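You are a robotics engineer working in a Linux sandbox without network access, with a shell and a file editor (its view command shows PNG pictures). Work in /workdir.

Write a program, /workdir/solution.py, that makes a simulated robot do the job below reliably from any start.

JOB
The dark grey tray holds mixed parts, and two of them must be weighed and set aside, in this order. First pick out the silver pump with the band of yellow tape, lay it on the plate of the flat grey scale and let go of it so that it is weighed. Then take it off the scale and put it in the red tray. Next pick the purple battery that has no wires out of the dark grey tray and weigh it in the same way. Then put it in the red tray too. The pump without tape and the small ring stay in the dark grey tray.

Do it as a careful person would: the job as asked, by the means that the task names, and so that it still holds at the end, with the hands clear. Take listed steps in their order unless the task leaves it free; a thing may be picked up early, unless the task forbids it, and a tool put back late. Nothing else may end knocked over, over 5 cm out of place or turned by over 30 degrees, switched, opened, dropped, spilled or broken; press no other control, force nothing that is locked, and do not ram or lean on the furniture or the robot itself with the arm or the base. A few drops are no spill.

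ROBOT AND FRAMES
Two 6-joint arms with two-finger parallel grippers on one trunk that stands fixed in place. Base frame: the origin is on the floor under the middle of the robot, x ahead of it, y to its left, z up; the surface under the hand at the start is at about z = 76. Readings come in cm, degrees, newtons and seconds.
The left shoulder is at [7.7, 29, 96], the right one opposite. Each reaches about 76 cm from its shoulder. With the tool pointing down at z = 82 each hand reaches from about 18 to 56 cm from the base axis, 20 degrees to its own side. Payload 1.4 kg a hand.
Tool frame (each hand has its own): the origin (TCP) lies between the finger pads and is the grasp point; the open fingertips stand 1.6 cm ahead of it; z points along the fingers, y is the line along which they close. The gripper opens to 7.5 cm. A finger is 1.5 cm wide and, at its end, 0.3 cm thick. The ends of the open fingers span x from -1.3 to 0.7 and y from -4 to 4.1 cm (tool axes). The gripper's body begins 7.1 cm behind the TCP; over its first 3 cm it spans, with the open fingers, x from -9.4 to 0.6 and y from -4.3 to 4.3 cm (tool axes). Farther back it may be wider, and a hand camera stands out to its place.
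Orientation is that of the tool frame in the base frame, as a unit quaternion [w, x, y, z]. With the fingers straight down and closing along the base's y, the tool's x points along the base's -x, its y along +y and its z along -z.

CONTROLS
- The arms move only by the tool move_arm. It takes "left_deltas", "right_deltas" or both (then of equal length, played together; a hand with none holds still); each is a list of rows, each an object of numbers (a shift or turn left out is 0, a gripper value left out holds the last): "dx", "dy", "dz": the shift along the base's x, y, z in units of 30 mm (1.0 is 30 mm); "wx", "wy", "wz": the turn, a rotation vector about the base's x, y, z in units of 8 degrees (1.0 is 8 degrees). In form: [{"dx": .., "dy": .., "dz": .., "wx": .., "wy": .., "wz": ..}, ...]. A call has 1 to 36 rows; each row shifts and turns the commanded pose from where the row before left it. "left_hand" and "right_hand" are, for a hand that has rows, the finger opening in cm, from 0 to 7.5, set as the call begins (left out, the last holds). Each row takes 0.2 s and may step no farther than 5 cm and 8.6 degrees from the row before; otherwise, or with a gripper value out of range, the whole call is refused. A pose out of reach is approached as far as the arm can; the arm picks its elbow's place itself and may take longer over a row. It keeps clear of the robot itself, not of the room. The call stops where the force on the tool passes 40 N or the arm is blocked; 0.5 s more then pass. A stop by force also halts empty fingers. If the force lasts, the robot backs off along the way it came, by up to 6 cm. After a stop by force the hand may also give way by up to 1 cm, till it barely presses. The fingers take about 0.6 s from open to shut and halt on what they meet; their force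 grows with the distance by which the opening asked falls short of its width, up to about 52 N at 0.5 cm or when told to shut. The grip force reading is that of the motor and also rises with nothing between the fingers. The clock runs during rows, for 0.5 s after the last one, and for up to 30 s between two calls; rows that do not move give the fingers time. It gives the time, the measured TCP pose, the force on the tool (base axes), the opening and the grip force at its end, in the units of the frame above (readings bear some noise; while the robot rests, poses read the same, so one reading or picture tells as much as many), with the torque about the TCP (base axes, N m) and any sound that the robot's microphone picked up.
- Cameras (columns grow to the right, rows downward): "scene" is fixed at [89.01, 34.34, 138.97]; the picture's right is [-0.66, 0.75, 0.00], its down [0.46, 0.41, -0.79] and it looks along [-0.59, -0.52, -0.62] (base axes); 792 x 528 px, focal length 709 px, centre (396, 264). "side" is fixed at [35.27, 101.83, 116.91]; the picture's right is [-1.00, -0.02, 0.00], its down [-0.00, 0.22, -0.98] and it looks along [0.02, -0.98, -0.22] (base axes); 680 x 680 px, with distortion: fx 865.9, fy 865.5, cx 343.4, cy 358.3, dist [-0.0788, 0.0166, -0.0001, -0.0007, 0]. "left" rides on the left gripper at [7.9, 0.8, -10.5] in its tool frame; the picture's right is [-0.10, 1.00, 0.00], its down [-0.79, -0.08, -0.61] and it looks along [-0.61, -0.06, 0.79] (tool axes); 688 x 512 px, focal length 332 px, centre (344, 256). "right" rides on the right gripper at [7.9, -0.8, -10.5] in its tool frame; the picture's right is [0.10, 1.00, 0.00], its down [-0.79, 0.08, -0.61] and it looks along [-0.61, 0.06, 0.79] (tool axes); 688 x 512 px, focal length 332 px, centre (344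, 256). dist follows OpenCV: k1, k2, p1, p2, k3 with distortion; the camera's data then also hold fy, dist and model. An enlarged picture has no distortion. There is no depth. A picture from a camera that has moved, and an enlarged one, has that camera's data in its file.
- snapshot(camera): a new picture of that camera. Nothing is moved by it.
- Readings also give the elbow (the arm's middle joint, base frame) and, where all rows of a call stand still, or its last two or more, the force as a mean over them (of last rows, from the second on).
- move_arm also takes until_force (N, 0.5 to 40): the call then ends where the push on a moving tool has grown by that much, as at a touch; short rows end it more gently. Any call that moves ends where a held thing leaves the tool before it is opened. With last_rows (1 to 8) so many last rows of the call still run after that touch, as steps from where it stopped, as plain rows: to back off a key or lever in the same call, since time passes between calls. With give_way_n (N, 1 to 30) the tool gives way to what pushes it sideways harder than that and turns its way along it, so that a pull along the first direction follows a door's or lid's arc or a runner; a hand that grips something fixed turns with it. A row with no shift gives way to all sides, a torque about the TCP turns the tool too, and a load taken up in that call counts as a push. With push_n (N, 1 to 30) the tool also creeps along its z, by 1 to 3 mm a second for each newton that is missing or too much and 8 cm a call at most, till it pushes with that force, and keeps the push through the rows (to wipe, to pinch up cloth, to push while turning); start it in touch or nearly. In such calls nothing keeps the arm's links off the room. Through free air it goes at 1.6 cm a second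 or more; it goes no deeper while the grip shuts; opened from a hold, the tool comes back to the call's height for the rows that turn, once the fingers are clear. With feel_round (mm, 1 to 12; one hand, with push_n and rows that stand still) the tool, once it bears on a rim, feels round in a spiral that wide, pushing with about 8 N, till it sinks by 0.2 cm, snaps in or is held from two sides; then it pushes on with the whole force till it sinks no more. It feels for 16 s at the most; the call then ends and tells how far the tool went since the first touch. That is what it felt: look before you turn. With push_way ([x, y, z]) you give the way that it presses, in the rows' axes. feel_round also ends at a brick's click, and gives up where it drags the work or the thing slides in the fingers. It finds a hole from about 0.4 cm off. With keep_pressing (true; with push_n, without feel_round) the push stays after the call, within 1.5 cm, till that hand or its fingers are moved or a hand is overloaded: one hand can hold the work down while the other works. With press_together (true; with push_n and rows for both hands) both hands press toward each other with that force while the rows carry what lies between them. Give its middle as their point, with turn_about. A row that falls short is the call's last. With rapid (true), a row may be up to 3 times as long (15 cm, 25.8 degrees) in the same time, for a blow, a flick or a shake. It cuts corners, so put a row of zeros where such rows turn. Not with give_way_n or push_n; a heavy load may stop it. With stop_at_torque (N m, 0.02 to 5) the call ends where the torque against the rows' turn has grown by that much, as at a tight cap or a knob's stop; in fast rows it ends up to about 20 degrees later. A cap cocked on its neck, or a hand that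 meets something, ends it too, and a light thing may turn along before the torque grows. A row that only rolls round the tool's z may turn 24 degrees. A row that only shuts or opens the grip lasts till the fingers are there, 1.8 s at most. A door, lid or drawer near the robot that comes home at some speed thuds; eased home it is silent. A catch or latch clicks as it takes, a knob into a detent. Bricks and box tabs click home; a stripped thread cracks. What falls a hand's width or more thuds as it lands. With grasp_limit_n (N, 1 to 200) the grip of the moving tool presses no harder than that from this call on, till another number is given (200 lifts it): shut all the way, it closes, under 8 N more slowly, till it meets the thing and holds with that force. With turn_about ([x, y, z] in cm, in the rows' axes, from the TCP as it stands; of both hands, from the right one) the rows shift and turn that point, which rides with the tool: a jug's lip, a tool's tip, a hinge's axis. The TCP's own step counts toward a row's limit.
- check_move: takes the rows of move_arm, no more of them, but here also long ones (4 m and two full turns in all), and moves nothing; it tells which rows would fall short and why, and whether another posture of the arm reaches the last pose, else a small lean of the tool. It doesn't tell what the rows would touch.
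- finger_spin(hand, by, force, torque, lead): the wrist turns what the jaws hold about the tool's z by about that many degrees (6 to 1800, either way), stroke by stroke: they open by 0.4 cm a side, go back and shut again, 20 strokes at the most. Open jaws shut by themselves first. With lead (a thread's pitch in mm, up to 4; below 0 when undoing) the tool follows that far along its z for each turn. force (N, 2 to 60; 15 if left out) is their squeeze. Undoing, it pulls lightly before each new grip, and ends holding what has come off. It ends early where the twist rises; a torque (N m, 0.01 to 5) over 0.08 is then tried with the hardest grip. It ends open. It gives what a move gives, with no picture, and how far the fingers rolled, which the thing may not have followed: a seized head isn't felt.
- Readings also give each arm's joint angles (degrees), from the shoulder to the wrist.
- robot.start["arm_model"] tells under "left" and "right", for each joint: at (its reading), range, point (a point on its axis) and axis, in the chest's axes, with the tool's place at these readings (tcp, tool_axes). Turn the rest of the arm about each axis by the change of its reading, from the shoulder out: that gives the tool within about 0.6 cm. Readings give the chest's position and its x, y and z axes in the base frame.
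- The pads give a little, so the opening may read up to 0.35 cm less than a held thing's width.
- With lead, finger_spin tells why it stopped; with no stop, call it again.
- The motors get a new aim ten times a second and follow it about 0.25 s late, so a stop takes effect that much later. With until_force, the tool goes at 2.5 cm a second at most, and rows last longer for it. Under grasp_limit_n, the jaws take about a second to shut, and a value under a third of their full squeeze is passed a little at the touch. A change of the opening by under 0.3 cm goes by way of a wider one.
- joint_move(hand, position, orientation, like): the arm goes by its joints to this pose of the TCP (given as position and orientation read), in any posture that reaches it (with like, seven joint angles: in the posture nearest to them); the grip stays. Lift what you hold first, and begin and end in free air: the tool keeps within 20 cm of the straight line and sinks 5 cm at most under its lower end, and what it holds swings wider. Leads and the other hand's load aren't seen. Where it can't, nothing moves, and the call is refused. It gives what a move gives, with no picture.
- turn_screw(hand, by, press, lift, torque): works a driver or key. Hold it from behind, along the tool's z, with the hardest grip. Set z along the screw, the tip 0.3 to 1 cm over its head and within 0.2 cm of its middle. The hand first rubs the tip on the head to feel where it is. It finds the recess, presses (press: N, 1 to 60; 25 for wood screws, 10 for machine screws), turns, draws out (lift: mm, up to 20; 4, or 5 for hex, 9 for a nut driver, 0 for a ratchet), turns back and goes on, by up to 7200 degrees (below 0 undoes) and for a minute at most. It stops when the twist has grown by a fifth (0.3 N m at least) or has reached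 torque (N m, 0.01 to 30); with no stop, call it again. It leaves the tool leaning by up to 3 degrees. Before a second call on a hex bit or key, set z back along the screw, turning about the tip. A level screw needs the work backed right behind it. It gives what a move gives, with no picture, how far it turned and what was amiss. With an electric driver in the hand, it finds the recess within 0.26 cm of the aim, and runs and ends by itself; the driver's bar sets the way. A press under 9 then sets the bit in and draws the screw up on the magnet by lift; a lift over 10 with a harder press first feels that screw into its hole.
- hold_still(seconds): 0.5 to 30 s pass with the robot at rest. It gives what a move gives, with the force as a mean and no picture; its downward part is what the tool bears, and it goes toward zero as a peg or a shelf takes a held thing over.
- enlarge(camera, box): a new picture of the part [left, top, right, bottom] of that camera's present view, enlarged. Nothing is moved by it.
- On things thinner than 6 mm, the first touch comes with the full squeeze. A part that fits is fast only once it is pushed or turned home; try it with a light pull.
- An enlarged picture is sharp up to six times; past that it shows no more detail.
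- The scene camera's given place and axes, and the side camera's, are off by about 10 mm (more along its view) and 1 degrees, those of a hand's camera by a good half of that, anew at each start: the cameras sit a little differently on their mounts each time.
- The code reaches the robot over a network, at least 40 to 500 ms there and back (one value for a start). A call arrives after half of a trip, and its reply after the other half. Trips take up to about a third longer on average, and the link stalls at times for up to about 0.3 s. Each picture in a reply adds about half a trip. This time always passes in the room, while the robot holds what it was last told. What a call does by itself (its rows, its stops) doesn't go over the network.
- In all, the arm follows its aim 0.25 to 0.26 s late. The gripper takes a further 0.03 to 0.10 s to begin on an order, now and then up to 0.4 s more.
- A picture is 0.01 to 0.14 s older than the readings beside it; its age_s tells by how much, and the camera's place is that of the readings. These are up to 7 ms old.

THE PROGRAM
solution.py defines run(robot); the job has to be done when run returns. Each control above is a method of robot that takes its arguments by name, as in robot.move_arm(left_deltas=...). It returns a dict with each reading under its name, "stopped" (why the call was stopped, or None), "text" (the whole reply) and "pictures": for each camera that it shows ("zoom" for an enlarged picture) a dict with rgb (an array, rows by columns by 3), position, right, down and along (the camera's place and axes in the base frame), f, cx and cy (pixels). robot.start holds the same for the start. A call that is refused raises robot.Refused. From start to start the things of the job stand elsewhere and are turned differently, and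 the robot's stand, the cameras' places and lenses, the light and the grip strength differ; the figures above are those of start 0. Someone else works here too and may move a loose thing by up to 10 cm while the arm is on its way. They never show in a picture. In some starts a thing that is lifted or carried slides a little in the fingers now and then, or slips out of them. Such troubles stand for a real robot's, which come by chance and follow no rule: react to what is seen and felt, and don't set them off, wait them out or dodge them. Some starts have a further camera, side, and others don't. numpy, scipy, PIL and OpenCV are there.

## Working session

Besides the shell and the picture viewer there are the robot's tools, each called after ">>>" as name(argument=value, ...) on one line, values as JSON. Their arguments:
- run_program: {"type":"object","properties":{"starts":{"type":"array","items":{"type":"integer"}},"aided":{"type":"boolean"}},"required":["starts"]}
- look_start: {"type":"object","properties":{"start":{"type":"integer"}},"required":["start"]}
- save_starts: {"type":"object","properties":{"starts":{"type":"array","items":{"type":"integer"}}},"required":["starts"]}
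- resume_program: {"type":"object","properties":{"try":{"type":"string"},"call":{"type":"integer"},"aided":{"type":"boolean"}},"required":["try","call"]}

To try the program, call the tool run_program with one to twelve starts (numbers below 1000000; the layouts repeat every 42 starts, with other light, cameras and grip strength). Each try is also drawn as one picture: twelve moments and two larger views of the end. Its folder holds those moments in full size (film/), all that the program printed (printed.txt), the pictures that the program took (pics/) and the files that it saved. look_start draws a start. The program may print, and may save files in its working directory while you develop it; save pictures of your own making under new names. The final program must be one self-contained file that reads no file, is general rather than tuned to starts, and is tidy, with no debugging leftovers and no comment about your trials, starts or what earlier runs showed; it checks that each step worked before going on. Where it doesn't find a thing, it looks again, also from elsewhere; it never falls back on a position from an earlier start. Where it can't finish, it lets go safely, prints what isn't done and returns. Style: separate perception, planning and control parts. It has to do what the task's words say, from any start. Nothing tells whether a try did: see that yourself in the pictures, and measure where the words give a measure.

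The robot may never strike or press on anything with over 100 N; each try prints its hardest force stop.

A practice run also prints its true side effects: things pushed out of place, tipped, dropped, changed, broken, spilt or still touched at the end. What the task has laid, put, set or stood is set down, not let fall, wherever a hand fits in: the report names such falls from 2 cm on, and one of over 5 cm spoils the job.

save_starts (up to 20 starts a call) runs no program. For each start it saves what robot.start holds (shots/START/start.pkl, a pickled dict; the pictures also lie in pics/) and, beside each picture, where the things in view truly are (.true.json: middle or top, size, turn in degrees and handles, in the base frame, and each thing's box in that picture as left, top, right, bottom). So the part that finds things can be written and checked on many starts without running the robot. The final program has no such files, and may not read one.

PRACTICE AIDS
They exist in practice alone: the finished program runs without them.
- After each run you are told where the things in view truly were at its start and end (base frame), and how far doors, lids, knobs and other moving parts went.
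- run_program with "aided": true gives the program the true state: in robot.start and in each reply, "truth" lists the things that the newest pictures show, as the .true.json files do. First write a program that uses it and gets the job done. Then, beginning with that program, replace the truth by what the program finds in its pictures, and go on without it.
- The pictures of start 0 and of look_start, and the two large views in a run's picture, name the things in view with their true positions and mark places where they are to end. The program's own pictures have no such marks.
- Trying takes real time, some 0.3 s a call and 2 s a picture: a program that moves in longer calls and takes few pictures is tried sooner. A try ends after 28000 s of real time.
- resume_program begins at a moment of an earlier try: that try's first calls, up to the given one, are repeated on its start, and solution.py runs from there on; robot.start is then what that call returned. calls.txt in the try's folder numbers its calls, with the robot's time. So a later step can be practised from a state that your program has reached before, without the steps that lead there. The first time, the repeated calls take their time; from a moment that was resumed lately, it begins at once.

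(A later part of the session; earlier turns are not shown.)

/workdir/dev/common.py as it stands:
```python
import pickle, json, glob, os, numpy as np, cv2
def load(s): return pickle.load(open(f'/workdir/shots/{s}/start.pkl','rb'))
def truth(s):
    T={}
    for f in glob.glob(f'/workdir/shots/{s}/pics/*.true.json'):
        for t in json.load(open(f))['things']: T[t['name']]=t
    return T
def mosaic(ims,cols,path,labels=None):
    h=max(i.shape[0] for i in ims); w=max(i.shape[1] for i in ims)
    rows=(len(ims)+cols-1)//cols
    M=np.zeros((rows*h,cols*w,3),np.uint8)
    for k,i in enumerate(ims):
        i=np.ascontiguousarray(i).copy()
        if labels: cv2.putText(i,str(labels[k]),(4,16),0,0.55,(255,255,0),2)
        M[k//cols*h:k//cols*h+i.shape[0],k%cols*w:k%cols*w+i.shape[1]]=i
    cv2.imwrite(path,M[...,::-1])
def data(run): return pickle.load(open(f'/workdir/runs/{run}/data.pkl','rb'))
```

```bash
cd /workdir; cat runs/007_start1/log.txt | cut -c1-220
```

```text
   0.0 > park
   1.4 #1 l 1 [27.02 41.16 97.94 yaw0.3 roll0.0 pitch-0.3] lag [ 0.02  0.16 -0.06  0.    0.34  0.34] w7.50 g0 F [4. 3. 2.]
   1.4 calibrate True ['87/0/100'] [ 0.19  0.65 -1.04  0.34 -0.43 -0.33]
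   1.4 > park
   5.3 #3 r 9 [27.06 -40.99 97.98 yaw-0.5 roll-0.3 pitch-0.5] lag [ 0.06  0.01 -0.02 -0.34  0.46 -0.46] w7.48 g0 F [ 2. -1.  1.]
   5.3 calibrate True ['93/0/100'] [-0.51 -0.25 -0.14  0.05 -0.08  0.28]
   5.3 > look_at (47, -24) 33
   8.8 #5 r 7 [39.54 -25.06 96.50 yaw8.8 roll0.1 pitch9.6] lag [-0.29 -0.1  -0.02  0.01  0.45  0.42] w7.48 g0 F [-3.  0. -1.]
   8.8   detect pic6 dark grey tray True 89/56/67 71/50/85 (43.52 6.00 76.00 y-0.3 p0.0) TRUE (45.00 7.00 76.00 y0.0 p0.0) err [-0.11 -0.8  -0.13  1.4  -1.37  0.25] 1.6s
   8.8   detect pic6 scale True 95/98/86 98/98/86 (52.26 -10.73 76.00 y1.1 p0.0) TRUE (53.00 -10.00 76.00 y0.0 p0.0) err [-0.12 -0.79 -0.06  1.23 -2.29  0.29] 1.0s
   8.8   detect pic6 red tray True 99/100/100 48/67/96 (50.57 -41.58 76.00 y141.8 p0.0) TRUE (50.30 -40.90 76.00 y140.0 p0.0) err [-0.12 -0.79  0.08  0.88 -2.71  0.32] 1.2s
   8.8 > find red tray
   8.8 > look_at [ 50.57 -41.58  76.  ] 24.0 0
  15.2 #7 r 6 [47.54 -40.49 88.94 yaw-14.4 roll0.3 pitch9.6] lag [-0.43  0.04  0.24  0.36  0.3   0.15] w7.48 g0 F [-5.  1. -2.]
  15.2   detect pic7 red tray True 97/100/92 66/77/79 (50.18 -41.42 76.00 y142.3 p0.0) TRUE (50.30 -40.90 76.00 y140.0 p0.0) err [-0.16 -0.74  0.13  0.3  -2.88  0.77] 1.0s
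  15.2 > find scale
  15.2 > look_at [ 52.26 -10.73  76.  ] 30.0 0
  19.4 #9 r 9 [45.59 -13.31 92.65 yaw22.6 roll-0.3 pitch14.0] lag [ 0.05  0.02 -0.7  -0.63  0.84  0.02] w7.48 g0 F [ 6.  2. -1.]
  19.4   detect pic8 scale True 98/97/86 56/84/56 (52.75 -10.93 76.00 y1.4 p0.0) TRUE (53.00 -10.00 76.00 y0.0 p0.0) err [-0.15 -0.63  0.1   0.94 -2.2   0.36] 1.4s
  19.4 > deliver taped pump scale None
  19.4 > locate taped pump
  19.4 > find dark grey tray 0
  19.4 > look_at [43.52  6.   76.  ] 24.0 0
  19.4 > park
  24.6 #11 r 12 [27.45 -40.94 97.98 yaw-0.1 roll-0.2 pitch0.4] lag [ 0.45  0.06 -0.02 -0.21 -0.37 -0.09] w7.48 g0 F [ 3. -0.  0.]
  28.3 #12 l 14 [42.16 6.20 88.30 yaw-32.6 roll-0.1 pitch5.0] lag [-0.14  0.11  0.38 -0.09  0.01  0.06] w7.50 g0 F [ 0. -1. -1.]
  28.3   detect pic9 dark grey tray True 94/92/89 90/90/87 (45.10 7.85 76.00 y-0.1 p0.0) TRUE (45.00 7.00 76.00 y0.0 p0.0) err [-0.15 -0.01 -0.01 -1.34 -4.45  0.11] 1.1s
  28.3   detect_part pic9 taped pump 78/97/100 35/85/93 88/98/100 ('dark grey tray', '(-1.47 -2.31 1.50 y-3.4 p-0.0)', 'TRUE (-1.29 -2.41 1.50 y-4.0 p0.0)') 0.6s
  28.3 > pick taped pump scale
  28.3   clutter 1353
  28.3 PLAN grasp taped pump -> scale ('right', '[-0.23 0.10 0.50 yaw-0.0 roll0.0 pitch25.0]', 'open 3.70', array([ 46.21,  55.94,  68.18,  39.11, 108.78,  46.87])) 1.0s
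  28.3 > park
  35.3 #14 l 14 [27.12 40.98 97.91 yaw0.2 roll0.0 pitch0.1] lag [ 0.12 -0.02 -0.09  0.05 -0.1   0.22] w7.50 g0 F [3. 0. 0.]
  39.9 #15 r 18 [43.19 5.47 85.42 yaw-3.3 roll-0.1 pitch24.4] lag [-0.21 -0.19  0.22 -0.04  0.56  0.17] w3.72 g0 F [-4. -6. -0.]
  39.9   track pic10 dark grey tray True 94/88/83 (45.11 6.37 76.00 y1.0 p0.0) TRUE (45.00 7.00 76.00 y0.0 p0.0) err [-0.16 -0.08  0.08  2.18 -1.66  0.02] 0.6s
  39.9   track_part pic10 True 71/88/100 (-1.47 -2.34 1.50 y-3.4 p-0.0) TRUE (-1.29 -2.41 1.50 y-4.0 p0.0)
  39.9 > nudge [43.45 4.11 82.70 yaw-2.4 roll0.0 pitch25.0]
  43.2 #17 r 4 [43.33 4.40 81.89 yaw-3.0 roll-0.3 pitch24.7] lag [-0.32  0.1  -0.59 -0.31  0.88 -0.38] w3.72 g0 F [ 4.  6. -2.]
  43.2   track pic11 dark grey tray True 91/75/72 (45.14 6.34 76.00 y1.0 p0.0) TRUE (45.00 7.00 76.00 y0.0 p0.0) err [-0.21 -0.03  0.08  2.21 -1.67  0.11] 0.6s
  43.2   track_part pic11 True 75/97/100 (-1.49 -2.35 1.50 y-3.6 p-0.1) TRUE (-1.29 -2.41 1.50 y-4.0 p0.0)
  43.2 > nudge [43.46 4.08 81.89 yaw-2.6 roll-0.0 pitch24.9]
  45.7 #19 r 1 [43.45 4.02 81.84 yaw-2.5 roll-0.4 pitch24.9] lag [-0.34  0.04 -0.64 -0.65  0.9  -0.22] w3.72 g0 F [ 4.  6. -0.]
  45.7   track pic12 dark grey tray True 95/73/71 (45.15 6.36 76.00 y1.0 p0.0) TRUE (45.00 7.00 76.00 y0.0 p0.0) err [-0.22 -0.05  0.11  2.18 -1.66  0.11] 0.4s
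  45.7   track_part pic12 True 75/96/100 (-1.48 -2.35 1.50 y-3.4 p-0.1) TRUE (-1.29 -2.41 1.50 y-4.0 p0.0)
  45.7 > nudge [43.48 4.10 80.80 yaw-2.4 roll0.0 pitch24.9]
  48.2 #21 r 2 [43.69 4.17 81.34 yaw-2.2 roll0.4 pitch25.7] lag [-0.13  0.11 -0.11 -0.29  0.11  0.02] w3.72 g0 F [ 3.  3. -0.]
  48.2   track pic13 dark grey tray True 96/72/69 (45.13 6.38 76.00 y1.0 p0.0) TRUE (45.00 7.00 76.00 y0.0 p0.0) err [-0.21 -0.06  0.15  2.19 -1.68  0.12] 0.6s
  48.2   track_part pic13 True 76/97/100 (-1.49 -2.35 1.50 y-3.6 p-0.1) TRUE (-1.29 -2.41 1.50 y-4.0 p0.0)
  48.2 > touch_down [43.46 4.12 78.00 yaw-2.6 roll-0.0 pitch24.9] 2
  48.2 > nudge [43.46 4.12 77.75 yaw-2.6 roll-0.0 pitch24.9]
  51.4 #23 r 4 [43.75 4.15 78.55 yaw-2.4 roll0.6 pitch25.6] lag [ 0.16  0.14  0.69  0.23 -0.63  0.27] w3.72 g0 F [-1.  1.  1.]
  52.5 #24 r 1 [43.81 4.18 78.31 yaw-2.5 roll0.7 pitch25.6] lag [ 0.22  0.17  0.8   0.37 -0.63  0.18] w3.72 g0 F [1. 0. 3.]
  53.7 #25 r 1 [43.82 4.19 78.02 yaw-2.5 roll0.6 pitch25.6] lag [ 0.23  0.18  0.86  0.26 -0.63  0.16] w3.72 g0 F [ 0. -0.  2.]
  53.7    WATCH ('yellow', [45.0, 4.5, 77.5], -4.0) ('bare b', [50.4, 6.9, 77.0], -89.0)
  56.6 #27 r 5 [43.83 3.99 77.97 yaw-2.5 roll0.2 pitch25.8] lag [ 0.24 -0.02  0.81 -0.1  -0.73  0.2 ] w2.35 g31 F [-4. -3.  2.]
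  56.6    WATCH ('yellow', [45.0, 4.5, 77.5], -4.0) ('bare b', [50.4, 6.9, 77.0], -89.0)
  59.4 #29 r 6 [43.39 3.59 82.90 yaw-2.4 roll-1.4 pitch24.2] lag [-0.2  -0.39 -1.3  -1.71  0.92  0.18] w2.35 g31 F [ 1.  0. -2.]
  59.4    WATCH ('yellow', [44.6, 4.1, 82.2], -4.0) ('bare b', [50.4, 6.9, 77.0], -89.0)
  59.4   held_part pic14 91/98/52 (-0.66 -0.01 0.12 y0.2 p-1.3)
  61.7 #32 r 1 [43.39 3.59 83.49 yaw-2.3 roll-1.5 pitch24.2] lag [-0.2  -0.41 -1.36 -1.73  0.92  0.29] w2.35 g30 F [ 0. -0. -3.]
  61.7 > lay taped pump scale
  61.7 PLAN laying scale ('(0.60 -1.20 3.00 y45.0 p0.0)', '[53.66 -11.80 79.39 yaw46.2 roll0.0 pitch26.3]', array([ 19.16,  49.04,  78.8 ,  28.43,  78.36, -24.63])) 0.4s
  65.3 #33 r 11 [53.32 -11.85 82.82 yaw45.9 roll0.3 pitch24.8] lag [-0.34 -0.05 -0.77 -0.92  1.25 -0.33] w2.35 g31 F [ 5.  2. -0.]
  65.3   held_part pic15 87/98/51 (0.08 -0.00 -0.03 y-0.3 p0.0)
  65.3   track pic16 scale True 100/93/52 (52.86 -10.36 76.00 y1.2 p0.0) TRUE (53.00 -10.00 76.00 y0.0 p0.0) err [-0.25 -0.27  0.36  1.14 -2.01  0.31] 0.5s
  65.3 > nudge [53.72 -11.30 81.43 yaw46.3 roll0.0 pitch26.3]
  68.4 #36 r 2 [53.98 -11.27 82.56 yaw46.7 roll-0.5 pitch27.4] lag [-0.08 -0.02  0.37 -0.46  0.1  -0.01] w2.35 g31 F [0. 0. 1.]
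  68.4   track pic17 scale True 100/92/47 (52.90 -10.38 76.00 y1.2 p0.0) TRUE (53.00 -10.00 76.00 y0.0 p0.0) err [-0.29 -0.26  0.47  1.19 -2.1   0.38] 0.4s
  68.4   held_part pic18 88/97/50 (0.02 -0.00 -0.01 y-0.0 p0.0)
  68.4 > touch_down [53.74 -11.33 79.43 yaw46.3 roll0.0 pitch26.3] 3
  68.4 > nudge [53.74 -11.33 79.18 yaw46.3 roll0.0 pitch26.3]
  71.7 #39 r 4 [53.88 -11.24 79.55 yaw46.6 roll-0.1 pitch26.9] lag [ 0.06  0.07  0.73 -0.08 -0.44  0.25] w2.35 g31 F [2. 1. 3.]
  72.8 #40 r 1 [53.88 -11.21 79.54 yaw46.6 roll-0.1 pitch26.9] lag [ 0.06  0.1   1.07 -0.08 -0.44  0.25] w2.35 g31 F [-1. -1.  4.]
  72.8    WATCH ('yellow', [54.8, -9.9, 79.1], 45.0) ('bare b', [50.4, 6.9, 77.0], -89.0)
  75.4 #42 r 5 [53.98 -11.20 79.52 yaw46.6 roll-0.1 pitch27.1] lag [ 0.16  0.11  1.05  0.06 -0.5   0.26] w2.92 g0 F [1. 1. 1.]
  75.4    WATCH ('yellow', [54.8, -9.9, 79.0], 45.0) ('bare b', [50.4, 6.9, 77.0], -89.0)
  77.9 #44 r 5 [54.11 -11.16 79.51 yaw46.4 roll-0.3 pitch27.4] lag [ 0.29  0.15  1.04  0.15 -0.95  0.09] w5.44 g0 F [-0.  0.  3.]
  77.9    WATCH ('yellow', [54.8, -9.9, 79.0], 45.0) ('bare b', [50.4, 6.9, 77.0], -89.0)
  80.6 #46 r 7 [53.61 -11.38 85.52 yaw46.3 roll0.4 pitch25.8] lag [-0.18 -0.1  -0.98 -0.51  0.68  0.02] w5.44 g0 F [ 0.  1. -2.]
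  80.6    WATCH ('yellow', [54.8, -9.9, 79.0], 45.0) ('bare b', [50.4, 6.9, 77.0], -89.0)
  84.3 > locate taped pump
  84.3 > find scale 0
  84.3 > look_at [ 52.9  -10.38  76.  ] 30.0 0
  86.0 #49 r 4 [46.29 -12.99 92.81 yaw23.1 roll-0.0 pitch14.3] lag [ 0.11  0.01 -0.54 -0.26  0.67  0.37] w7.50 g0 F [ 2. -0. -2.]
  86.0   detect pic19 scale True 98/97/83 83/93/47 (52.65 -10.55 76.00 y1.2 p0.0) TRUE (53.00 -10.00 76.00 y0.0 p0.0) err [-0.26 -0.23  0.17  0.96 -2.16  0.16] 1.1s
  86.0   detect_part pic19 taped pump 85/89/100 50/89/100 86/90/100 ('scale', '(0.84 -0.82 3.00 y45.1 p0.0)', 'TRUE (0.89 -0.81 3.00 y45.0 p0.0)') 0.5s
  86.0 > deliver taped pump red tray
  86.0 > pick taped pump red tray
  86.0   clutter 0
  86.0 PLAN grasp taped pump -> red tray ('right', '[-0.19 0.00 0.51 yaw-0.0 roll0.0 pitch20.0]', 'open 3.90', array([ 20.6 ,  53.55,  68.75,  39.55,  81.44, -24.4 ])) 0.3s
  90.3 #51 r 4 [53.29 -11.35 85.86 yaw46.3 roll-0.1 pitch19.8] lag [-0.09  0.14  0.45 -0.26  0.09 -0.08] w4.11 g0 F [-8. -2. -1.]
  90.3   track pic20 scale True 97/92/63 (52.68 -10.56 76.00 y1.2 p0.0) TRUE (53.00 -10.00 76.00 y0.0 p0.0) err [-0.5  -0.13  0.27  0.72 -2.37  0.31] 0.4s
  90.3   track_part pic20 True 85/93/100 (0.77 -0.86 3.00 y45.0 p0.0) TRUE (0.89 -0.81 3.00 y45.0 p0.0)
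  90.3 > nudge [53.34 -11.54 82.91 yaw46.3 roll0.0 pitch20.0]
  93.2 #53 r 4 [53.71 -11.49 83.32 yaw46.1 roll-0.6 pitch20.7] lag [ 0.28  0.18  0.86 -0.25 -0.83 -0.28] w3.88 g0 F [0. 1. 2.]
  93.2   track pic21 scale True 98/91/54 (52.70 -10.48 76.00 y1.3 p0.0) TRUE (53.00 -10.00 76.00 y0.0 p0.0) err [-0.52 -0.25  0.38  0.99 -2.39  0.27] 0.4s
  93.2   track_part pic21 True 84/87/100 (0.71 -1.02 3.00 y45.5 p-0.1) TRUE (0.89 -0.81 3.00 y45.0 p0.0)
  93.2 > nudge [53.30 -11.62 83.43 yaw46.8 roll-0.0 pitch19.9]
  95.5 #55 r 1 [53.20 -11.70 83.01 yaw46.9 roll0.4 pitch19.9] lag [ 0.18  0.11  0.44  0.08 -0.51 -0.23] w3.88 g0 F [-13.  -3.   0.]
  95.5   track pic22 scale True 100/93/64 (52.65 -10.45 76.00 y1.3 p0.0) TRUE (53.00 -10.00 76.00 y0.0 p0.0) err [-0.49 -0.28  0.31  1.17 -2.35  0.23] 0.5s
  95.5   track_part pic22 True 83/87/100 (0.75 -1.04 3.00 y45.6 p-0.2) TRUE (0.89 -0.81 3.00 y45.0 p0.0)
  95.5 > nudge [53.30 -11.60 82.31 yaw46.9 roll0.0 pitch19.8]
  98.0 #57 r 1 [53.37 -11.62 82.63 yaw46.9 roll0.2 pitch20.0] lag [ 0.25  0.09  0.77  0.35 -0.5  -0.23] w3.88 g0 F [-0.  1.  2.]
  98.0   track pic23 scale True 98/90/63 (52.63 -10.40 76.00 y1.3 p0.0) TRUE (53.00 -10.00 76.00 y0.0 p0.0) err [-0.47 -0.31  0.32  1.28 -2.29  0.21] 0.4s
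  98.0   track_part pic23 True 84/89/100 (0.75 -1.06 3.00 y45.5 p-0.3) TRUE (0.89 -0.81 3.00 y45.0 p0.0)
  98.0 > touch_down [53.28 -11.58 79.51 yaw46.8 roll-0.0 pitch19.7] 2
  98.0 > nudge [53.28 -11.58 79.26 yaw46.8 roll-0.0 pitch19.7]
 100.8 #59 r 4 [53.35 -11.60 79.49 yaw46.9 roll-0.1 pitch20.0] lag [ 0.32  0.07  1.    0.52 -0.74 -0.11] w3.88 g0 F [-0. -0.  3.]
 102.0 #60 r 1 [53.34 -11.59 79.48 yaw46.9 roll-0.1 pitch20.0] lag [ 0.31  0.08  1.34  0.52 -0.74 -0.11] w3.88 g0 F [ 2. -1.  5.]
 102.0    WATCH ('yellow', [54.8, -9.9, 79.0], 45.0) ('bare b', [50.4, 6.9, 77.0], -89.0)
 104.9 #62 r 5 [53.32 -11.51 79.50 yaw47.0 roll0.0 pitch20.0] lag [ 0.29  0.16  1.36  0.63 -0.7  -0.09] w2.38 g30 F [-1.  0.  3.]
 104.9    WATCH ('yellow', [54.8, -9.9, 79.0], 45.0) ('bare b', [50.4, 6.9, 77.0], -89.0)
 107.4 #64 r 6 [52.69 -11.82 83.00 yaw47.0 roll1.1 pitch17.9] lag [-0.34 -0.15 -1.2  -0.19  1.47 -0.06] w2.38 g30 F [ 1. -0. -2.]
 107.4    WATCH ('yellow', [54.2, -10.2, 82.3], 45.0) ('bare b', [50.4, 6.9, 77.0], -89.0)
 107.4   held_part pic24 85/95/52 (-0.03 -0.00 0.03 y-0.1 p-0.6)
 109.8 #67 r 1 [52.72 -11.85 83.78 yaw47.0 roll1.1 pitch17.9] lag [-0.32 -0.17 -1.13 -0.19  1.47 -0.06] w2.38 g30 F [-3. -1. -3.]
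 109.8 > lay taped pump red tray
 109.8 PLAN laying red tray ('(1.20 1.20 1.50 y180.0 p-0.0)', '[48.37 -41.54 77.98 yaw-37.7 roll-0.0 pitch20.6]', array([-14.32,  40.06,  97.77,  23.1 ,  98.02,  21.97])) 0.0s
 114.4 #68 r 18 [48.06 -41.36 83.03 yaw-37.3 roll-0.4 pitch19.3] lag [-0.31  0.18 -0.65  0.51  1.37  0.34] w2.38 g31 F [ 6. -1. -2.]
 114.4   held_part pic25 90/98/51 (-0.08 -0.01 0.05 y0.5 p-0.1)
 114.4   track pic26 red tray True 100/100/70 (50.01 -41.18 76.00 y141.8 p0.0) TRUE (50.30 -40.90 76.00 y140.0 p0.0) err [-0.4  -0.4   0.32  0.79 -3.17  0.58] 0.5s
 114.4 > nudge [48.26 -41.32 82.53 yaw-38.6 roll-0.0 pitch20.7]
 117.4 #71 r 1 [48.37 -41.43 82.89 yaw-38.7 roll0.1 pitch21.1] lag [-0.2   0.07 -0.29  0.29  0.97  0.23] w2.38 g30 F [ 4. -1. -0.]
 117.4   track pic27 red tray True 99/100/71 (50.02 -41.13 76.00 y141.9 p0.0) TRUE (50.30 -40.90 76.00 y140.0 p0.0) err [-0.42 -0.44  0.36  0.79 -3.19  0.5 ] 0.5s
 117.4 > nudge [48.28 -41.27 79.93 yaw-38.5 roll-0.0 pitch20.7]
 120.2 #73 r 4 [48.57 -41.41 80.71 yaw-38.9 roll0.6 pitch21.5] lag [ 0.1  -0.08  0.5   0.18 -0.05 -0.12] w2.38 g30 F [-1. -1.  1.]
 120.2   track pic28 red tray True 99/100/65 (50.03 -41.11 76.00 y141.9 p0.0) TRUE (50.30 -40.90 76.00 y140.0 p0.0) err [-0.42 -0.47  0.43  0.76 -3.26  0.45] 0.6s
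 120.2   held_part pic29 89/97/52 (-0.03 -0.00 0.02 y0.2 p-0.1)
 120.2 > touch_down [48.31 -41.26 77.91 yaw-38.6 roll0.0 pitch20.8] 3
 120.2 > nudge [48.31 -41.26 77.66 yaw-38.6 roll0.0 pitch20.8]
 123.8 #76 r 4 [48.18 -41.21 78.01 yaw-38.6 roll0.0 pitch20.6] lag [-0.04 -0.03  0.84  0.35  0.12 -0.14] w2.38 g30 F [-4.  0.  4.]
 125.1 #77 r 1 [48.19 -41.20 78.01 yaw-38.6 roll0.0 pitch20.6] lag [-0.03 -0.02  1.19  0.35  0.12 -0.14] w2.38 g30 F [-2. -1.  5.]
 125.1    WATCH ('yellow', [49.7, -42.0, 77.5], -41.0) ('bare b', [50.4, 6.9, 77.0], -89.0)
 127.6 #79 r 5 [48.35 -41.45 77.98 yaw-38.7 roll-0.0 pitch21.2] lag [ 0.13 -0.27  1.16 -0.06 -0.36 -0.16] w2.96 g0 F [-1. -1.  4.]
 127.6    WATCH ('yellow', [49.5, -42.3, 77.5], -41.0) ('bare b', [50.4, 6.9, 77.0], -89.0)
 130.2 #81 r 5 [48.24 -41.56 78.02 yaw-38.8 roll-0.5 pitch21.1] lag [ 0.02 -0.38  1.2  -0.41  0.   -0.25] w4.22 g0 F [-3.  0.  5.]
 130.2    WATCH ('yellow', [49.0, -42.9, 77.5], -40.0) ('bare b', [50.4, 6.9, 77.0], -89.0)
 133.3 #83 r 9 [48.06 -41.33 85.92 yaw-38.6 roll-0.9 pitch20.1] lag [-0.21 -0.21 -0.58 -0.04  1.11 -0.15] w4.23 g0 F [-0. -0. -2.]
 133.3    WATCH ('yellow', [48.9, -43.0, 77.5], -40.0) ('bare b', [50.4, 6.9, 77.0], -89.0)
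 133.3 > locate taped pump
 133.3 > find red tray 0
 133.3 > look_at [ 50.03 -41.11  76.  ] 24.0 0
 135.4 #85 r 4 [47.55 -40.23 89.15 yaw-14.4 roll-0.1 pitch10.5] lag [ 0.13 -0.16  0.45 -0.26 -0.42 -0.27] w7.50 g0 F [-2.  0. -1.]
 135.4   detect pic30 red tray True 97/100/91 97/100/91 (49.96 -41.03 76.00 y142.3 p0.0) TRUE (50.30 -40.90 76.00 y140.0 p0.0) err [-0.42 -0.49  0.16  0.29 -2.94  0.69] 1.2s
 135.4   detect_part pic30 taped pump 78/91/100 48/91/90 89/90/100 ('red tray', '(1.19 2.41 1.50 y-179.8 p-0.0)', 'TRUE (1.01 2.51 1.50 y-180.0 p0.0)') 0.5s
 135.4 > deliver bare battery scale None
 135.4 > locate bare battery
 135.4 > find dark grey tray 0
 135.4 > look_at [45.13  6.38 76.  ] 24.0 0
 135.4 > park
 140.1 #87 r 8 [27.22 -41.09 97.94 yaw-0.2 roll-0.3 pitch0.1] lag [ 0.22 -0.09 -0.06 -0.29 -0.07 -0.22] w7.50 g0 F [-0.  1.  1.]
 143.9 #88 l 14 [42.87 7.15 87.93 yaw-31.3 roll0.2 pitch10.0] lag [-0.23  0.22  0.14  0.17 -0.11 -0.21] w7.50 g0 F [-5.  4. -1.]
 143.9   detect pic31 dark grey tray True 91/92/89 49/72/59 (45.06 7.77 76.00 y-0.1 p0.0) TRUE (45.00 7.00 76.00 y0.0 p0.0) err [-0.16 -0.01  0.02 -1.23 -4.69  0.11] 1.0s
 143.9   detect_part pic31 bare battery 80/94/100 50/73/100 82/95/100 58/74/55 72/67/57 79/67/52 ('dark grey tray', '(5.43 -0.04 1.02 y91.4 p-0.0)', 'TRUE (5.40 -0.10 1.00 y-89.0 p0.0)') ('bench', '(69.23 -2.35 0.72 y108
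 143.9 > pick bare battery scale
 143.9   clutter 682
 143.9 PLAN grasp bare battery -> scale ('right', '[-1.07 0.49 1.14 yaw-0.0 roll-15.0 pitch25.0]', 'open 2.59', array([ 40.16,  59.57,  63.33,  30.03,  79.5 , -52.  ])) 0.7s
 143.9 > park
 150.5 #90 l 14 [27.17 40.93 97.88 yaw0.1 roll-0.1 pitch0.3] lag [ 0.17 -0.07 -0.12 -0.08 -0.33  0.11] w7.50 g0 F [ 0. -1.  0.]
 155.3 #91 r 19 [48.09 6.30 85.60 yaw90.8 roll-14.8 pitch24.7] lag [-0.01 -0.29  0.23 -0.3   0.23 -0.6 ] w2.60 g0 F [-5. -4.  0.]
 155.3   track pic32 dark grey tray True 99/76/71 (44.94 6.56 76.00 y0.6 p0.0) TRUE (45.00 7.00 76.00 y0.0 p0.0) err [-0.37 -0.04  0.31  1.37 -1.87 -0.45] 0.5s
 155.3   track_part pic32 True 96/97/100 (5.41 -0.20 1.02 y91.4 p0.0) TRUE (5.40 -0.10 1.00 y-89.0 p0.0)
 155.3 > nudge [48.64 5.28 82.86 yaw92.0 roll-15.0 pitch25.0]
 158.1 #93 r 4 [48.77 5.68 83.02 yaw92.3 roll-15.6 pitch25.1] lag [ 0.11  0.11  0.39 -0.15 -0.33 -0.26] w2.60 g0 F [-1. -1.  0.]
 158.1   track pic33 dark grey tray True 91/74/77 (44.96 6.52 76.00 y0.6 p0.0) TRUE (45.00 7.00 76.00 y0.0 p0.0) err [-0.41  0.03  0.35  1.38 -1.88 -0.36] 0.4s
 158.1   track_part pic33 True 95/96/100 (5.42 -0.22 1.02 y91.3 p0.1) TRUE (5.40 -0.10 1.00 y-89.0 p0.0)
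 158.1 > nudge [49.43 5.25 80.00 yaw91.8 roll-15.0 pitch25.1]
 160.9 #95 r 4 [49.39 5.20 80.30 yaw91.7 roll-15.0 pitch25.1] lag [ 0.07  0.06  0.69 -0.16 -0.39 -0.39] w2.60 g0 F [-2. -1.  2.]
 160.9   track pic34 dark grey tray True 86/70/60 (44.95 6.53 76.00 y0.6 p0.0) TRUE (45.00 7.00 76.00 y0.0 p0.0) err [-0.4   0.01  0.41  1.43 -1.98 -0.36] 0.5s
 160.9   track_part pic34 True 89/93/98 (5.42 -0.23 1.02 y91.1 p0.1) TRUE (5.40 -0.10 1.00 y-89.0 p0.0)
 160.9 > touch_down [49.92 5.27 78.16 yaw91.6 roll-15.0 pitch25.1] 2
 160.9 > nudge [49.99 5.27 77.91 yaw91.6 roll-15.0 pitch25.1]
 163.7 #97 r 3 [49.84 5.21 78.34 yaw91.8 roll-15.2 pitch25.3] lag [-0.08 -0.01  1.12  0.05 -0.55 -0.21] w2.60 g0 F [-7. -4.  2.]
 164.8 #98 r 1 [49.98 5.32 78.35 yaw91.7 roll-15.2 pitch25.5] lag [-0.04  0.1   1.48  0.21 -0.54 -0.19] w2.60 g0 F [-6. -4.  3.]
 164.8    WATCH ('yellow', [48.9, -43.0, 77.5], -40.0) ('bare b', [50.4, 6.9, 77.0], -89.0)
 167.6 #100 r 5 [50.04 5.40 78.17 yaw91.7 roll-15.0 pitch25.4] lag [ 0.02  0.18  1.3   0.2  -0.36 -0.24] w1.27 g31 F [-6. -4.  3.]
 167.6    WATCH ('yellow', [48.9, -43.0, 77.5], -40.0) ('bare b', [50.3, 6.9, 77.0], -89.0)
 170.2 #102 r 6 [48.18 4.99 82.79 yaw92.1 roll-13.9 pitch24.7] lag [-0.   -0.18 -0.93 -0.54  0.72 -0.  ] w1.27 g31 F [ 2.  1. -2.]
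 170.2    WATCH ('yellow', [48.9, -43.0, 77.5], -40.0) ('bare b', [48.6, 6.4, 81.4], -89.0)
 170.2   held_part pic35 0/0/0 None
 172.3 #105 r 1 [47.86 4.92 83.56 yaw92.2 roll-13.7 pitch24.6] lag [-0.09 -0.24 -1.11 -0.71  0.87  0.01] w1.27 g31 F [-0. -1. -3.]
 172.3 > lay bare battery scale
 172.3 PLAN laying scale ('(0.60 0.00 2.52 y60.0 p0.0)', '[52.71 -11.33 79.75 yaw61.3 roll0.0 pitch25.0]', array([ 19.49,  49.76,  75.85,  35.23,  73.63, -39.05])) 0.4s
 175.3 #106 r 8 [52.86 -11.46 83.57 yaw61.5 roll-0.3 pitch24.6] lag [ 0.15 -0.13 -0.39 -0.54 -0.07  0.2 ] w1.27 g31 F [ 6.  1. -1.]
 175.3   held_part pic36 0/0/0 None
 175.3   track pic37 scale True 93/94/63 (52.77 -10.38 76.00 y0.8 p0.0) TRUE (53.00 -10.00 76.00 y0.0 p0.0) err [-0.45 -0.    0.3   0.59 -2.63 -0.08] 0.4s
 175.3 > nudge [52.85 -11.31 81.75 yaw60.8 roll0.0 pitch25.0]
 178.0 #109 r 2 [52.84 -11.16 83.01 yaw60.9 roll-0.4 pitch25.3] lag [ 0.14  0.01  0.87 -0.5  -0.62  0.18] w1.27 g31 F [-2. -0.  0.]
 178.0   track pic38 scale True 90/95/62 (52.80 -10.39 76.00 y0.8 p0.0) TRUE (53.00 -10.00 76.00 y0.0 p0.0) err [-0.48  0.01  0.35  0.62 -2.64 -0.05] 0.5s
 178.0   held_part pic39 0/0/0 None
 178.0 > touch_down [52.88 -11.32 79.75 yaw60.8 roll0.0 pitch25.0] 3
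 178.0 > nudge [52.88 -11.32 79.50 yaw60.8 roll0.0 pitch25.0]
 181.2 #112 r 4 [52.99 -11.27 79.71 yaw60.8 roll0.0 pitch25.4] lag [ 0.26  0.06  1.08 -0.19 -0.78  0.14] w1.27 g31 F [ 1. -0.  3.]
 182.4 #113 r 1 [53.00 -11.24 79.69 yaw60.6 roll-0.1 pitch25.4] lag [ 0.27  0.09  1.41 -0.22 -0.9  -0.05] w1.27 g31 F [2. 0. 4.]
 182.4    WATCH ('yellow', [48.9, -43.0, 77.5], -40.0) ('bare b', [53.8, -10.0, 78.5], -120.0)
 184.9 #115 r 5 [52.95 -11.24 79.45 yaw60.7 roll0.1 pitch25.2] lag [ 0.22  0.09  1.17 -0.26 -0.66  0.1 ] w1.98 g0 F [-0.  0.  3.]
 184.9    WATCH ('yellow', [48.9, -43.0, 77.5], -40.0) ('bare b', [53.7, -9.9, 78.5], -120.0)
 187.4 #117 r 5 [52.30 -10.90 79.55 yaw61.0 roll1.8 pitch25.1] lag [-0.43  0.43  1.27  0.42  0.9   0.35] w4.49 g0 F [-2.  0.  4.]
 187.4    WATCH ('yellow', [48.9, -43.0, 77.5], -40.0) ('bare b', [53.7, -9.9, 78.5], -120.0)
 190.2 #119 r 7 [52.68 -11.32 85.55 yaw60.6 roll2.0 pitch24.4] lag [-0.28  0.14 -0.95 -0.04  1.37 -0.08] w4.46 g0 F [ 0.  1. -2.]
 190.2    WATCH ('yellow', [48.9, -43.0, 77.5], -40.0) ('bare b', [53.7, -9.9, 78.5], -120.0)
 193.8 > locate bare battery
 193.8 > find scale 0
 193.8 > look_at [ 52.8  -10.39  76.  ] 30.0 0
 196.0 #122 r 6 [46.38 -13.07 92.91 yaw23.1 roll0.1 pitch14.6] lag [ 0.3  -0.06 -0.44 -0.    0.39  0.39] w7.47 g0 F [ 4.  2. -0.]
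 196.0   detect pic40 scale True 97/96/82 97/96/82 (52.51 -10.35 76.00 y0.8 p0.0) TRUE (53.00 -10.00 76.00 y0.0 p0.0) err [-0.42  0.    0.17  0.92 -2.22 -0.3 ] 1.2s
 196.0   detect_part pic40 bare battery 98/100/100 9/69/100 100/100/100 89/99/100 34/70/100 89/99/100 ('scale', '(0.66 0.06 2.52 y60.4 p0.0)', 'TRUE (0.70 0.10 2.50 y-120.0 p0.0)') 0.6s
 196.0 > deliver bare battery red tray
 196.0 > pick bare battery red tray
 196.0   clutter 0
 196.0 PLAN grasp bare battery -> red tray ('right', '[-0.36 0.00 0.99 yaw-0.0 roll0.0 pitch20.0]', 'open 2.94', array([ 21.33,  54.73,  66.3 ,  43.36,  77.33, -38.12])) 0.4s
 200.9 #124 r 6 [53.04 -10.58 85.00 yaw61.1 roll-0.6 pitch20.0] lag [ 0.04  0.02  0.55 -0.28 -0.57 -0.09] w2.95 g0 F [1. 1. 1.]
 200.9   track pic41 scale True 100/91/61 (52.52 -10.34 76.00 y0.8 p0.0) TRUE (53.00 -10.00 76.00 y0.0 p0.0) err [-0.55 -0.14  0.32  1.02 -2.13 -0.16] 0.4s
 200.9   track_part pic41 True 93/100/100 (0.67 -0.11 2.52 y59.7 p0.0) TRUE (0.70 0.10 2.50 y-120.0 p0.0)
 200.9 > nudge [53.02 -10.75 81.95 yaw60.5 roll0.0 pitch20.0]
 203.8 #126 r 4 [53.21 -10.75 82.30 yaw60.7 roll-0.3 pitch20.3] lag [ 0.23  0.02  0.9  -0.21 -0.95  0.11] w2.95 g0 F [0. 1. 2.]
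 203.8   track pic42 scale True 98/93/62 (52.53 -10.34 76.00 y0.8 p0.0) TRUE (53.00 -10.00 76.00 y0.0 p0.0) err [-0.56 -0.14  0.29  0.97 -2.15 -0.12] 0.4s
 203.8   track_part pic42 True 95/95/100 (0.66 -0.14 2.52 y59.8 p0.0) TRUE (0.70 0.10 2.50 y-120.0 p0.0)
 203.8 > nudge [53.02 -10.78 81.35 yaw60.5 roll0.0 pitch20.0]
 205.9 #128 r 1 [53.02 -10.79 81.25 yaw60.6 roll0.2 pitch19.8] lag [ 0.24  0.01  0.81 -0.4  -0.66  0.19] w2.95 g0 F [-1.  0.  2.]
 205.9   track pic43 scale True 97/94/60 (52.52 -10.33 76.00 y0.8 p0.0) TRUE (53.00 -10.00 76.00 y0.0 p0.0) err [-0.55 -0.14  0.27  0.93 -2.16 -0.14] 0.3s
 205.9   track_part pic43 True 95/92/100 (0.66 -0.14 2.52 y59.9 p0.0) TRUE (0.70 0.10 2.50 y-120.0 p0.0)
 205.9 > touch_down [53.00 -10.77 79.51 yaw60.7 roll0.0 pitch20.0] 2
 205.9 > nudge [53.00 -10.77 79.26 yaw60.7 roll0.0 pitch20.0]
 208.2 #130 r 2 [53.06 -10.71 79.45 yaw60.7 roll-0.0 pitch20.2] lag [ 0.29  0.07  1.01 -0.29 -0.73  0.12] w2.96 g1 F [-2. -2.  3.]
 209.3 #131 r 1 [53.06 -10.74 79.44 yaw60.7 roll-0.0 pitch20.2] lag [ 0.29  0.04  1.35 -0.29 -0.73  0.12] w2.96 g0 F [3. 1. 4.]
 209.3    WATCH ('yellow', [48.9, -43.0, 77.5], -40.0) ('bare b', [53.7, -9.9, 78.5], -120.0)
 212.3 #133 r 5 [53.12 -10.66 79.45 yaw60.6 roll0.1 pitch20.4] lag [ 0.35  0.12  1.36 -0.02 -0.7   0.04] w1.32 g34 F [-3. -1.  4.]
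 212.3    WATCH ('yellow', [48.9, -43.0, 77.5], -40.0) ('bare b', [53.7, -9.9, 78.5], -120.0)
 214.6 #135 r 5 [52.56 -10.93 82.64 yaw60.6 roll1.5 pitch18.8] lag [-0.22 -0.14 -1.08 -0.76  1.27  0.07] w1.32 g34 F [ 1.  0. -2.]
 214.6    WATCH ('yellow', [48.9, -43.0, 77.5], -40.0) ('bare b', [53.1, -10.1, 81.5], -120.0)
 214.6   held_part pic44 65/83/30 (-0.02 0.00 -0.07 y-0.1 p0.9)
 216.8 #138 r 1 [52.53 -10.99 83.50 yaw60.5 roll1.4 pitch18.7] lag [-0.27 -0.19 -1.17 -0.87  1.22 -0.  ] w1.32 g34 F [ 0.  1. -2.]
 216.8 > lay bare battery red tray
 216.8 PLAN laying red tray ('(-2.40 -2.40 1.02 y-165.0 p0.0)', '[53.02 -40.48 78.09 yaw-22.6 roll0.0 pitch19.1]', array([-12.27,  48.88,  81.05,  31.28,  93.36,   9.78])) 0.0s
 221.4 #139 r 18 [52.91 -40.31 83.17 yaw-22.2 roll-0.1 pitch17.9] lag [-0.11  0.16 -0.62  0.38  1.11  0.38] w1.32 g34 F [ 6. -1. -1.]
 221.4   held_part pic45 75/96/29 (0.00 -0.01 0.05 y0.3 p-1.0)
 221.4   track pic46 red tray True 100/100/54 (49.86 -41.06 76.00 y141.7 p0.0) TRUE (50.30 -40.90 76.00 y140.0 p0.0) err [-0.52 -0.14  0.32  0.5  -2.82  0.41] 0.4s
 221.4 > nudge [52.91 -40.52 82.63 yaw-23.5 roll0.0 pitch20.1]
 224.2 #142 r 1 [52.86 -40.49 82.61 yaw-23.4 roll0.1 pitch20.0] lag [-0.16  0.2  -0.64  0.45  1.14  0.47] w1.32 g34 F [ 6. -0. -1.]
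 224.2   track pic47 red tray True 100/100/55 (49.87 -41.07 76.00 y141.7 p0.0) TRUE (50.30 -40.90 76.00 y140.0 p0.0) err [-0.52 -0.13  0.33  0.54 -2.81  0.45] 0.4s
 224.2 > nudge [52.92 -40.53 80.03 yaw-23.5 roll0.0 pitch20.1]
 226.6 #144 r 3 [53.31 -40.59 81.52 yaw-23.3 roll0.6 pitch21.9] lag [ 0.22  0.14  0.85  0.31 -0.72  0.78] w1.32 g34 F [0. 0. 1.]
 226.6   track pic48 red tray True 100/100/53 (49.86 -41.07 76.00 y141.6 p0.0) TRUE (50.30 -40.90 76.00 y140.0 p0.0) err [-0.52 -0.12  0.45  0.51 -2.85  0.47] 0.4s
 226.6   held_part pic49 85/95/30 (-0.11 -0.00 0.03 y0.0 p0.9)
 226.6 > touch_down [53.04 -40.59 78.00 yaw-23.6 roll0.0 pitch19.2] 3
 226.6 > nudge [53.04 -40.59 77.75 yaw-23.6 roll0.0 pitch19.2]
 230.1 #147 r 4 [53.26 -40.70 78.07 yaw-23.9 roll-0.3 pitch19.6] lag [ 0.45  0.03  1.17 -0.14 -1.01  0.4 ] w1.32 g34 F [-4.  1.  2.]
 231.3 #148 r 1 [53.33 -40.68 78.04 yaw-23.9 roll-0.2 pitch19.7] lag [ 0.52  0.05  1.49 -0.05 -1.15  0.42] w1.32 g34 F [-5.  0.  4.]
 231.3    WATCH ('yellow', [48.9, -43.0, 77.5], -40.0) ('bare b', [54.2, -40.8, 77.0], 155.0)
 233.9 #150 r 5 [53.39 -40.74 78.02 yaw-23.9 roll-0.1 pitch20.0] lag [ 0.58 -0.01  1.47 -0.11 -1.39  0.41] w1.93 g0 F [-4.  0.  4.]
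 233.9    WATCH ('yellow', [48.9, -43.0, 77.5], -40.0) ('bare b', [54.2, -40.8, 77.0], 155.0)
 236.4 #152 r 5 [53.40 -40.74 78.02 yaw-24.1 roll-0.5 pitch19.9] lag [ 0.59 -0.01  1.47 -0.4  -1.21  0.25] w2.65 g0 F [-4.  2.  4.]
 236.4    WATCH ('yellow', [48.9, -43.0, 77.5], -40.0) ('bare b', [54.2, -40.8, 77.0], 155.0)
 239.6 #154 r 9 [52.67 -40.57 85.65 yaw-24.0 roll-0.9 pitch17.5] lag [-0.17  0.08 -0.85  0.23  1.14  0.22] w2.65 g0 F [ 1. -0. -2.]
 239.6    WATCH ('yellow', [48.2, -43.8, 77.5], -40.0) ('bare b', [54.2, -40.8, 77.0], 155.0)
 239.6 > locate bare battery
 239.6 > find red tray 0
 239.6 > look_at [ 49.86 -41.07  76.  ] 24.0 0
 241.3 #156 r 2 [47.39 -39.99 88.47 yaw-14.3 roll-0.2 pitch9.4] lag [ 0.14  0.05 -0.23 -0.08  0.63 -0.11] w7.48 g0 F [ 4. -2. -2.]
 241.3   detect pic50 red tray True 96/100/91 (49.82 -40.87 76.00 y142.1 p0.0) TRUE (50.30 -40.90 76.00 y140.0 p0.0) err [-0.5  -0.15  0.14  0.21 -2.81  0.67] 0.4s
 241.3   detect_part pic50 bare battery 95/100/100 95/100/100 96/100/100 ('red tray', '(-2.85 -2.51 1.02 y14.7 p-0.0)', 'TRUE (-2.92 -2.58 1.00 y15.0 p0.0)') 0.3s
 241.3 > park
 245.1 #158 r 8 [27.34 -41.00 97.95 yaw-0.3 roll-0.2 pitch0.3] lag [ 0.34 -0.   -0.05 -0.25 -0.29 -0.24] w7.48 g0 F [ 3. -1.  2.]
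 245.1 END
```

View /workdir/start0/pics/000_scene.png

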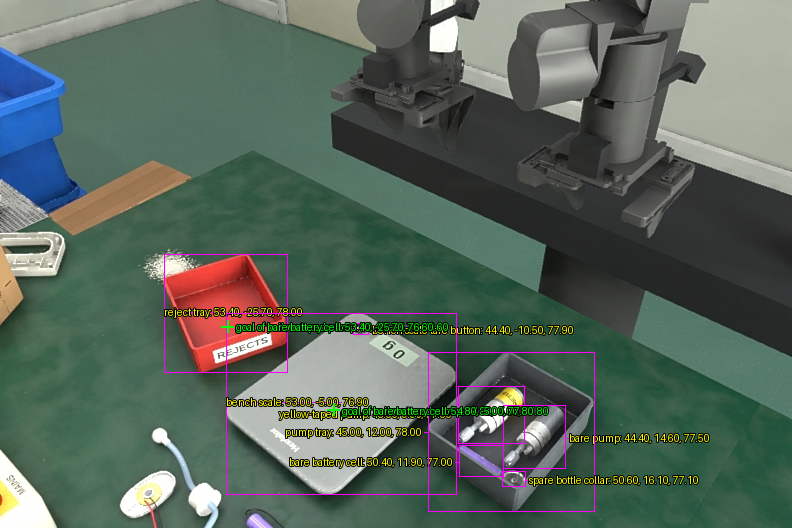

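```bash
cd /workdir/dev; python3 rp.py 007_start1 31 32 33 34 35 36 cols=3 post=True; cat cl.py; cat t5.py; cat t4.py
```

```text
from rp import *
import sys
ims=[];lab=[]
for run in sys.argv[1:]:
    for c in calls(run,'clutter'):
        e,(P,part)=state(run,c[1])[0],state(run,c[1])[1][:2]
        if not isinstance(part.holder,Tray): continue
        pts=e.clutter(P,part); cam=e.camera(P)
        g=grid(np.arange(6.5,-6.5,-.04),np.arange(-8.5,8.5,.04)); W=apply(part.holder.place,np.c_[g[:,1],g[:,0],0*g[:,0]+1.5])
        px=P.pixels(apply(inv(cam),W)).astype(np.float32).reshape(325,425,2)
        im=cv2.remap(shot(run,P.k)['rgb'],px[...,0],px[...,1],cv2.INTER_LINEAR)
        for x,y in pts: cv2.circle(im,(int((x+8.5)/.04),int((6.5-y)/.04)),1,(255,0,0),-1)
        ims.append(cv2.resize(im,None,fx=.8,fy=.8,interpolation=cv2.INTER_AREA)); lab.append(f'{run} {P.k}')
mosaic(ims,4,'/tmp/a.png',lab)
from common import *; from sol import *; import sol,time,sys,types
np.set_printoptions(precision=0,suppress=True,linewidth=220)
def ori(T):
    R = T[:3, :3] @ DOWN[:3, :3]; y, r, p = Rotation.from_matrix(R).as_euler('ZXY', degrees=True); return '[%.1f %.1f y%.0f r%.0f p%.0f]' % (*T[:2, 3], y, r, -p)
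for s in range(int(sys.argv[1]),int(sys.argv[2])):
    S=load(s); T=truth(s); J=Job(types.SimpleNamespace(start=S)); sc=J.scene
    for n,f in (('pump tray',sc.source),('bench scale',sc.scale),('reject tray',sc.target)): f.place=flat_pose(*T[n]['centre'][:2],76,T[n]['yaw']+90)
    print(s,*[f.place[:2,3] for f in sc.fixtures],T['reject tray']['yaw']+90)
    for n,p in zip(('yellow-taped pump','bare battery cell'),sc.parts):
        p.holder=sc.source; p.local=inv(sc.source.place)@flat_pose(*T[n]['centre'],T[n]['yaw'])@flat_pose(-1.29 if p.nozzle else 0,0,0,0)
    cl=np.vstack([grid(np.arange(-4.9,1.2,.1),[1.4,3.8]),grid(np.arange(1.2,4.1,.1),[2.1,3.1]),[5.6,4.1]+1.35*np.c_[np.cos(np.arange(60)),np.sin(np.arange(60))]])
    for p in sc.parts:
        out='   '
        for goal in (sc.scale,sc.target):
            t0=time.time(); g=J.planner.grasp(p,goal,cl if p.holder is sc.source else cl[:0])
            if g is None: out+=' NONE'; break
            h=g.hand; h.hold=g.hold; h.read=p.place@g.approach; sp=J.planner.laying(h,p,goal); W=goal.place@sp@g.hold
            out+='%s %s o%.1f e%.0f -> %s (%.1f %.1f) e%.0f %.0fs | '%(h.name[0],ori(g.approach),g.opening,h.arm.joints(h.read)[2],ori(W),*sp[:2,3],h.arm.joints(W)[2],time.time()-t0)
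            p.holder,p.local=goal,levelled(sp,goal.floor+p.radius)
        print(out,flush=True)
from common import *; from sol import *; import sol,time,sys
np.set_printoptions(precision=2,suppress=True,linewidth=200)
def tool_pose(r,h):
    w,x,y,z=r[h+'_orientation']; return pose(Rotation.from_quat([x,y,z,w]).as_matrix(),r[h+'_position'])
yaw=lambda T:np.degrees(np.arctan2(T[1,0],T[0,0]))
log=[]
o=Eye._fit_fixture
def w(self,*a):
    r=o(self,*a); log.append(r); return r
Eye._fit_fixture=w
for s in range(int(sys.argv[1]),int(sys.argv[2])):
    S=load(s); T=truth(s)
    for h in ('left','right'):
        t0=time.time()
        P=Picture(S['pictures'][h]); e=Eye(tool_pose(S,h),P); ok=e.calibrate([P]); P=e.past_gripper(P,7.5)
        out='%d %s %s'%(s,h[0],'' if ok else 'NOCAL')
        F=[]
        for n,f in (('pump tray',Tray('d','grey')),('bench scale',Scale()),('reject tray',Tray('r','red'))):
            log.clear(); ok=e.detect(P,f); t=T[n]
            out+=' |'+n[0]+' '+' '.join('%.0f/%.0f/%.0f'%(100*r.support,100*r.tint,100*r.shown) for r in log)
            if ok:
                F.append(f); d=norm(f.place[:2,3]-t['centre'][:2]); m=360 if 'scale' in n else 180; a=(yaw(f.place)-t['yaw']-90+m/2)%m-m/2
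                out+=' OK %.1f %.0f'%(d,a)+(' BAD' if d>3 or abs(a)>8 else '')
        for n,p in (('yellow-taped pump',Part('p','yellow',1.2,3.04,(-2.5,-.28),(2.16,),2.96)),('bare battery cell',Part('b','purple',.72,2.48,(-2.48,2.48)))):
            for hd,loc,sc in e.detect_part(P,p,F+[Bench]):
                W=hd.place@loc; c=W[:2,3]+W[:2,0]*(1.29 if p.nozzle else 0); m=360 if p.nozzle else 180
                out+=' |%s %s %.1f %.0f'%(p.name,hd.name,norm(c-T[n]['centre'][:2]),(yaw(W)-T[n]['yaw']+m/2)%m-m/2)
        print(out,'(%.0fs)'%(time.time()-t0),flush=True)Traceback (most recent call last):
  File "/workdir/dev/rp.py", line 55, in <module>
    show(items,**opt)
    ~~~~^^^^^^^^^^^^^
TypeError: show() got an unexpected keyword argument 'post'
```

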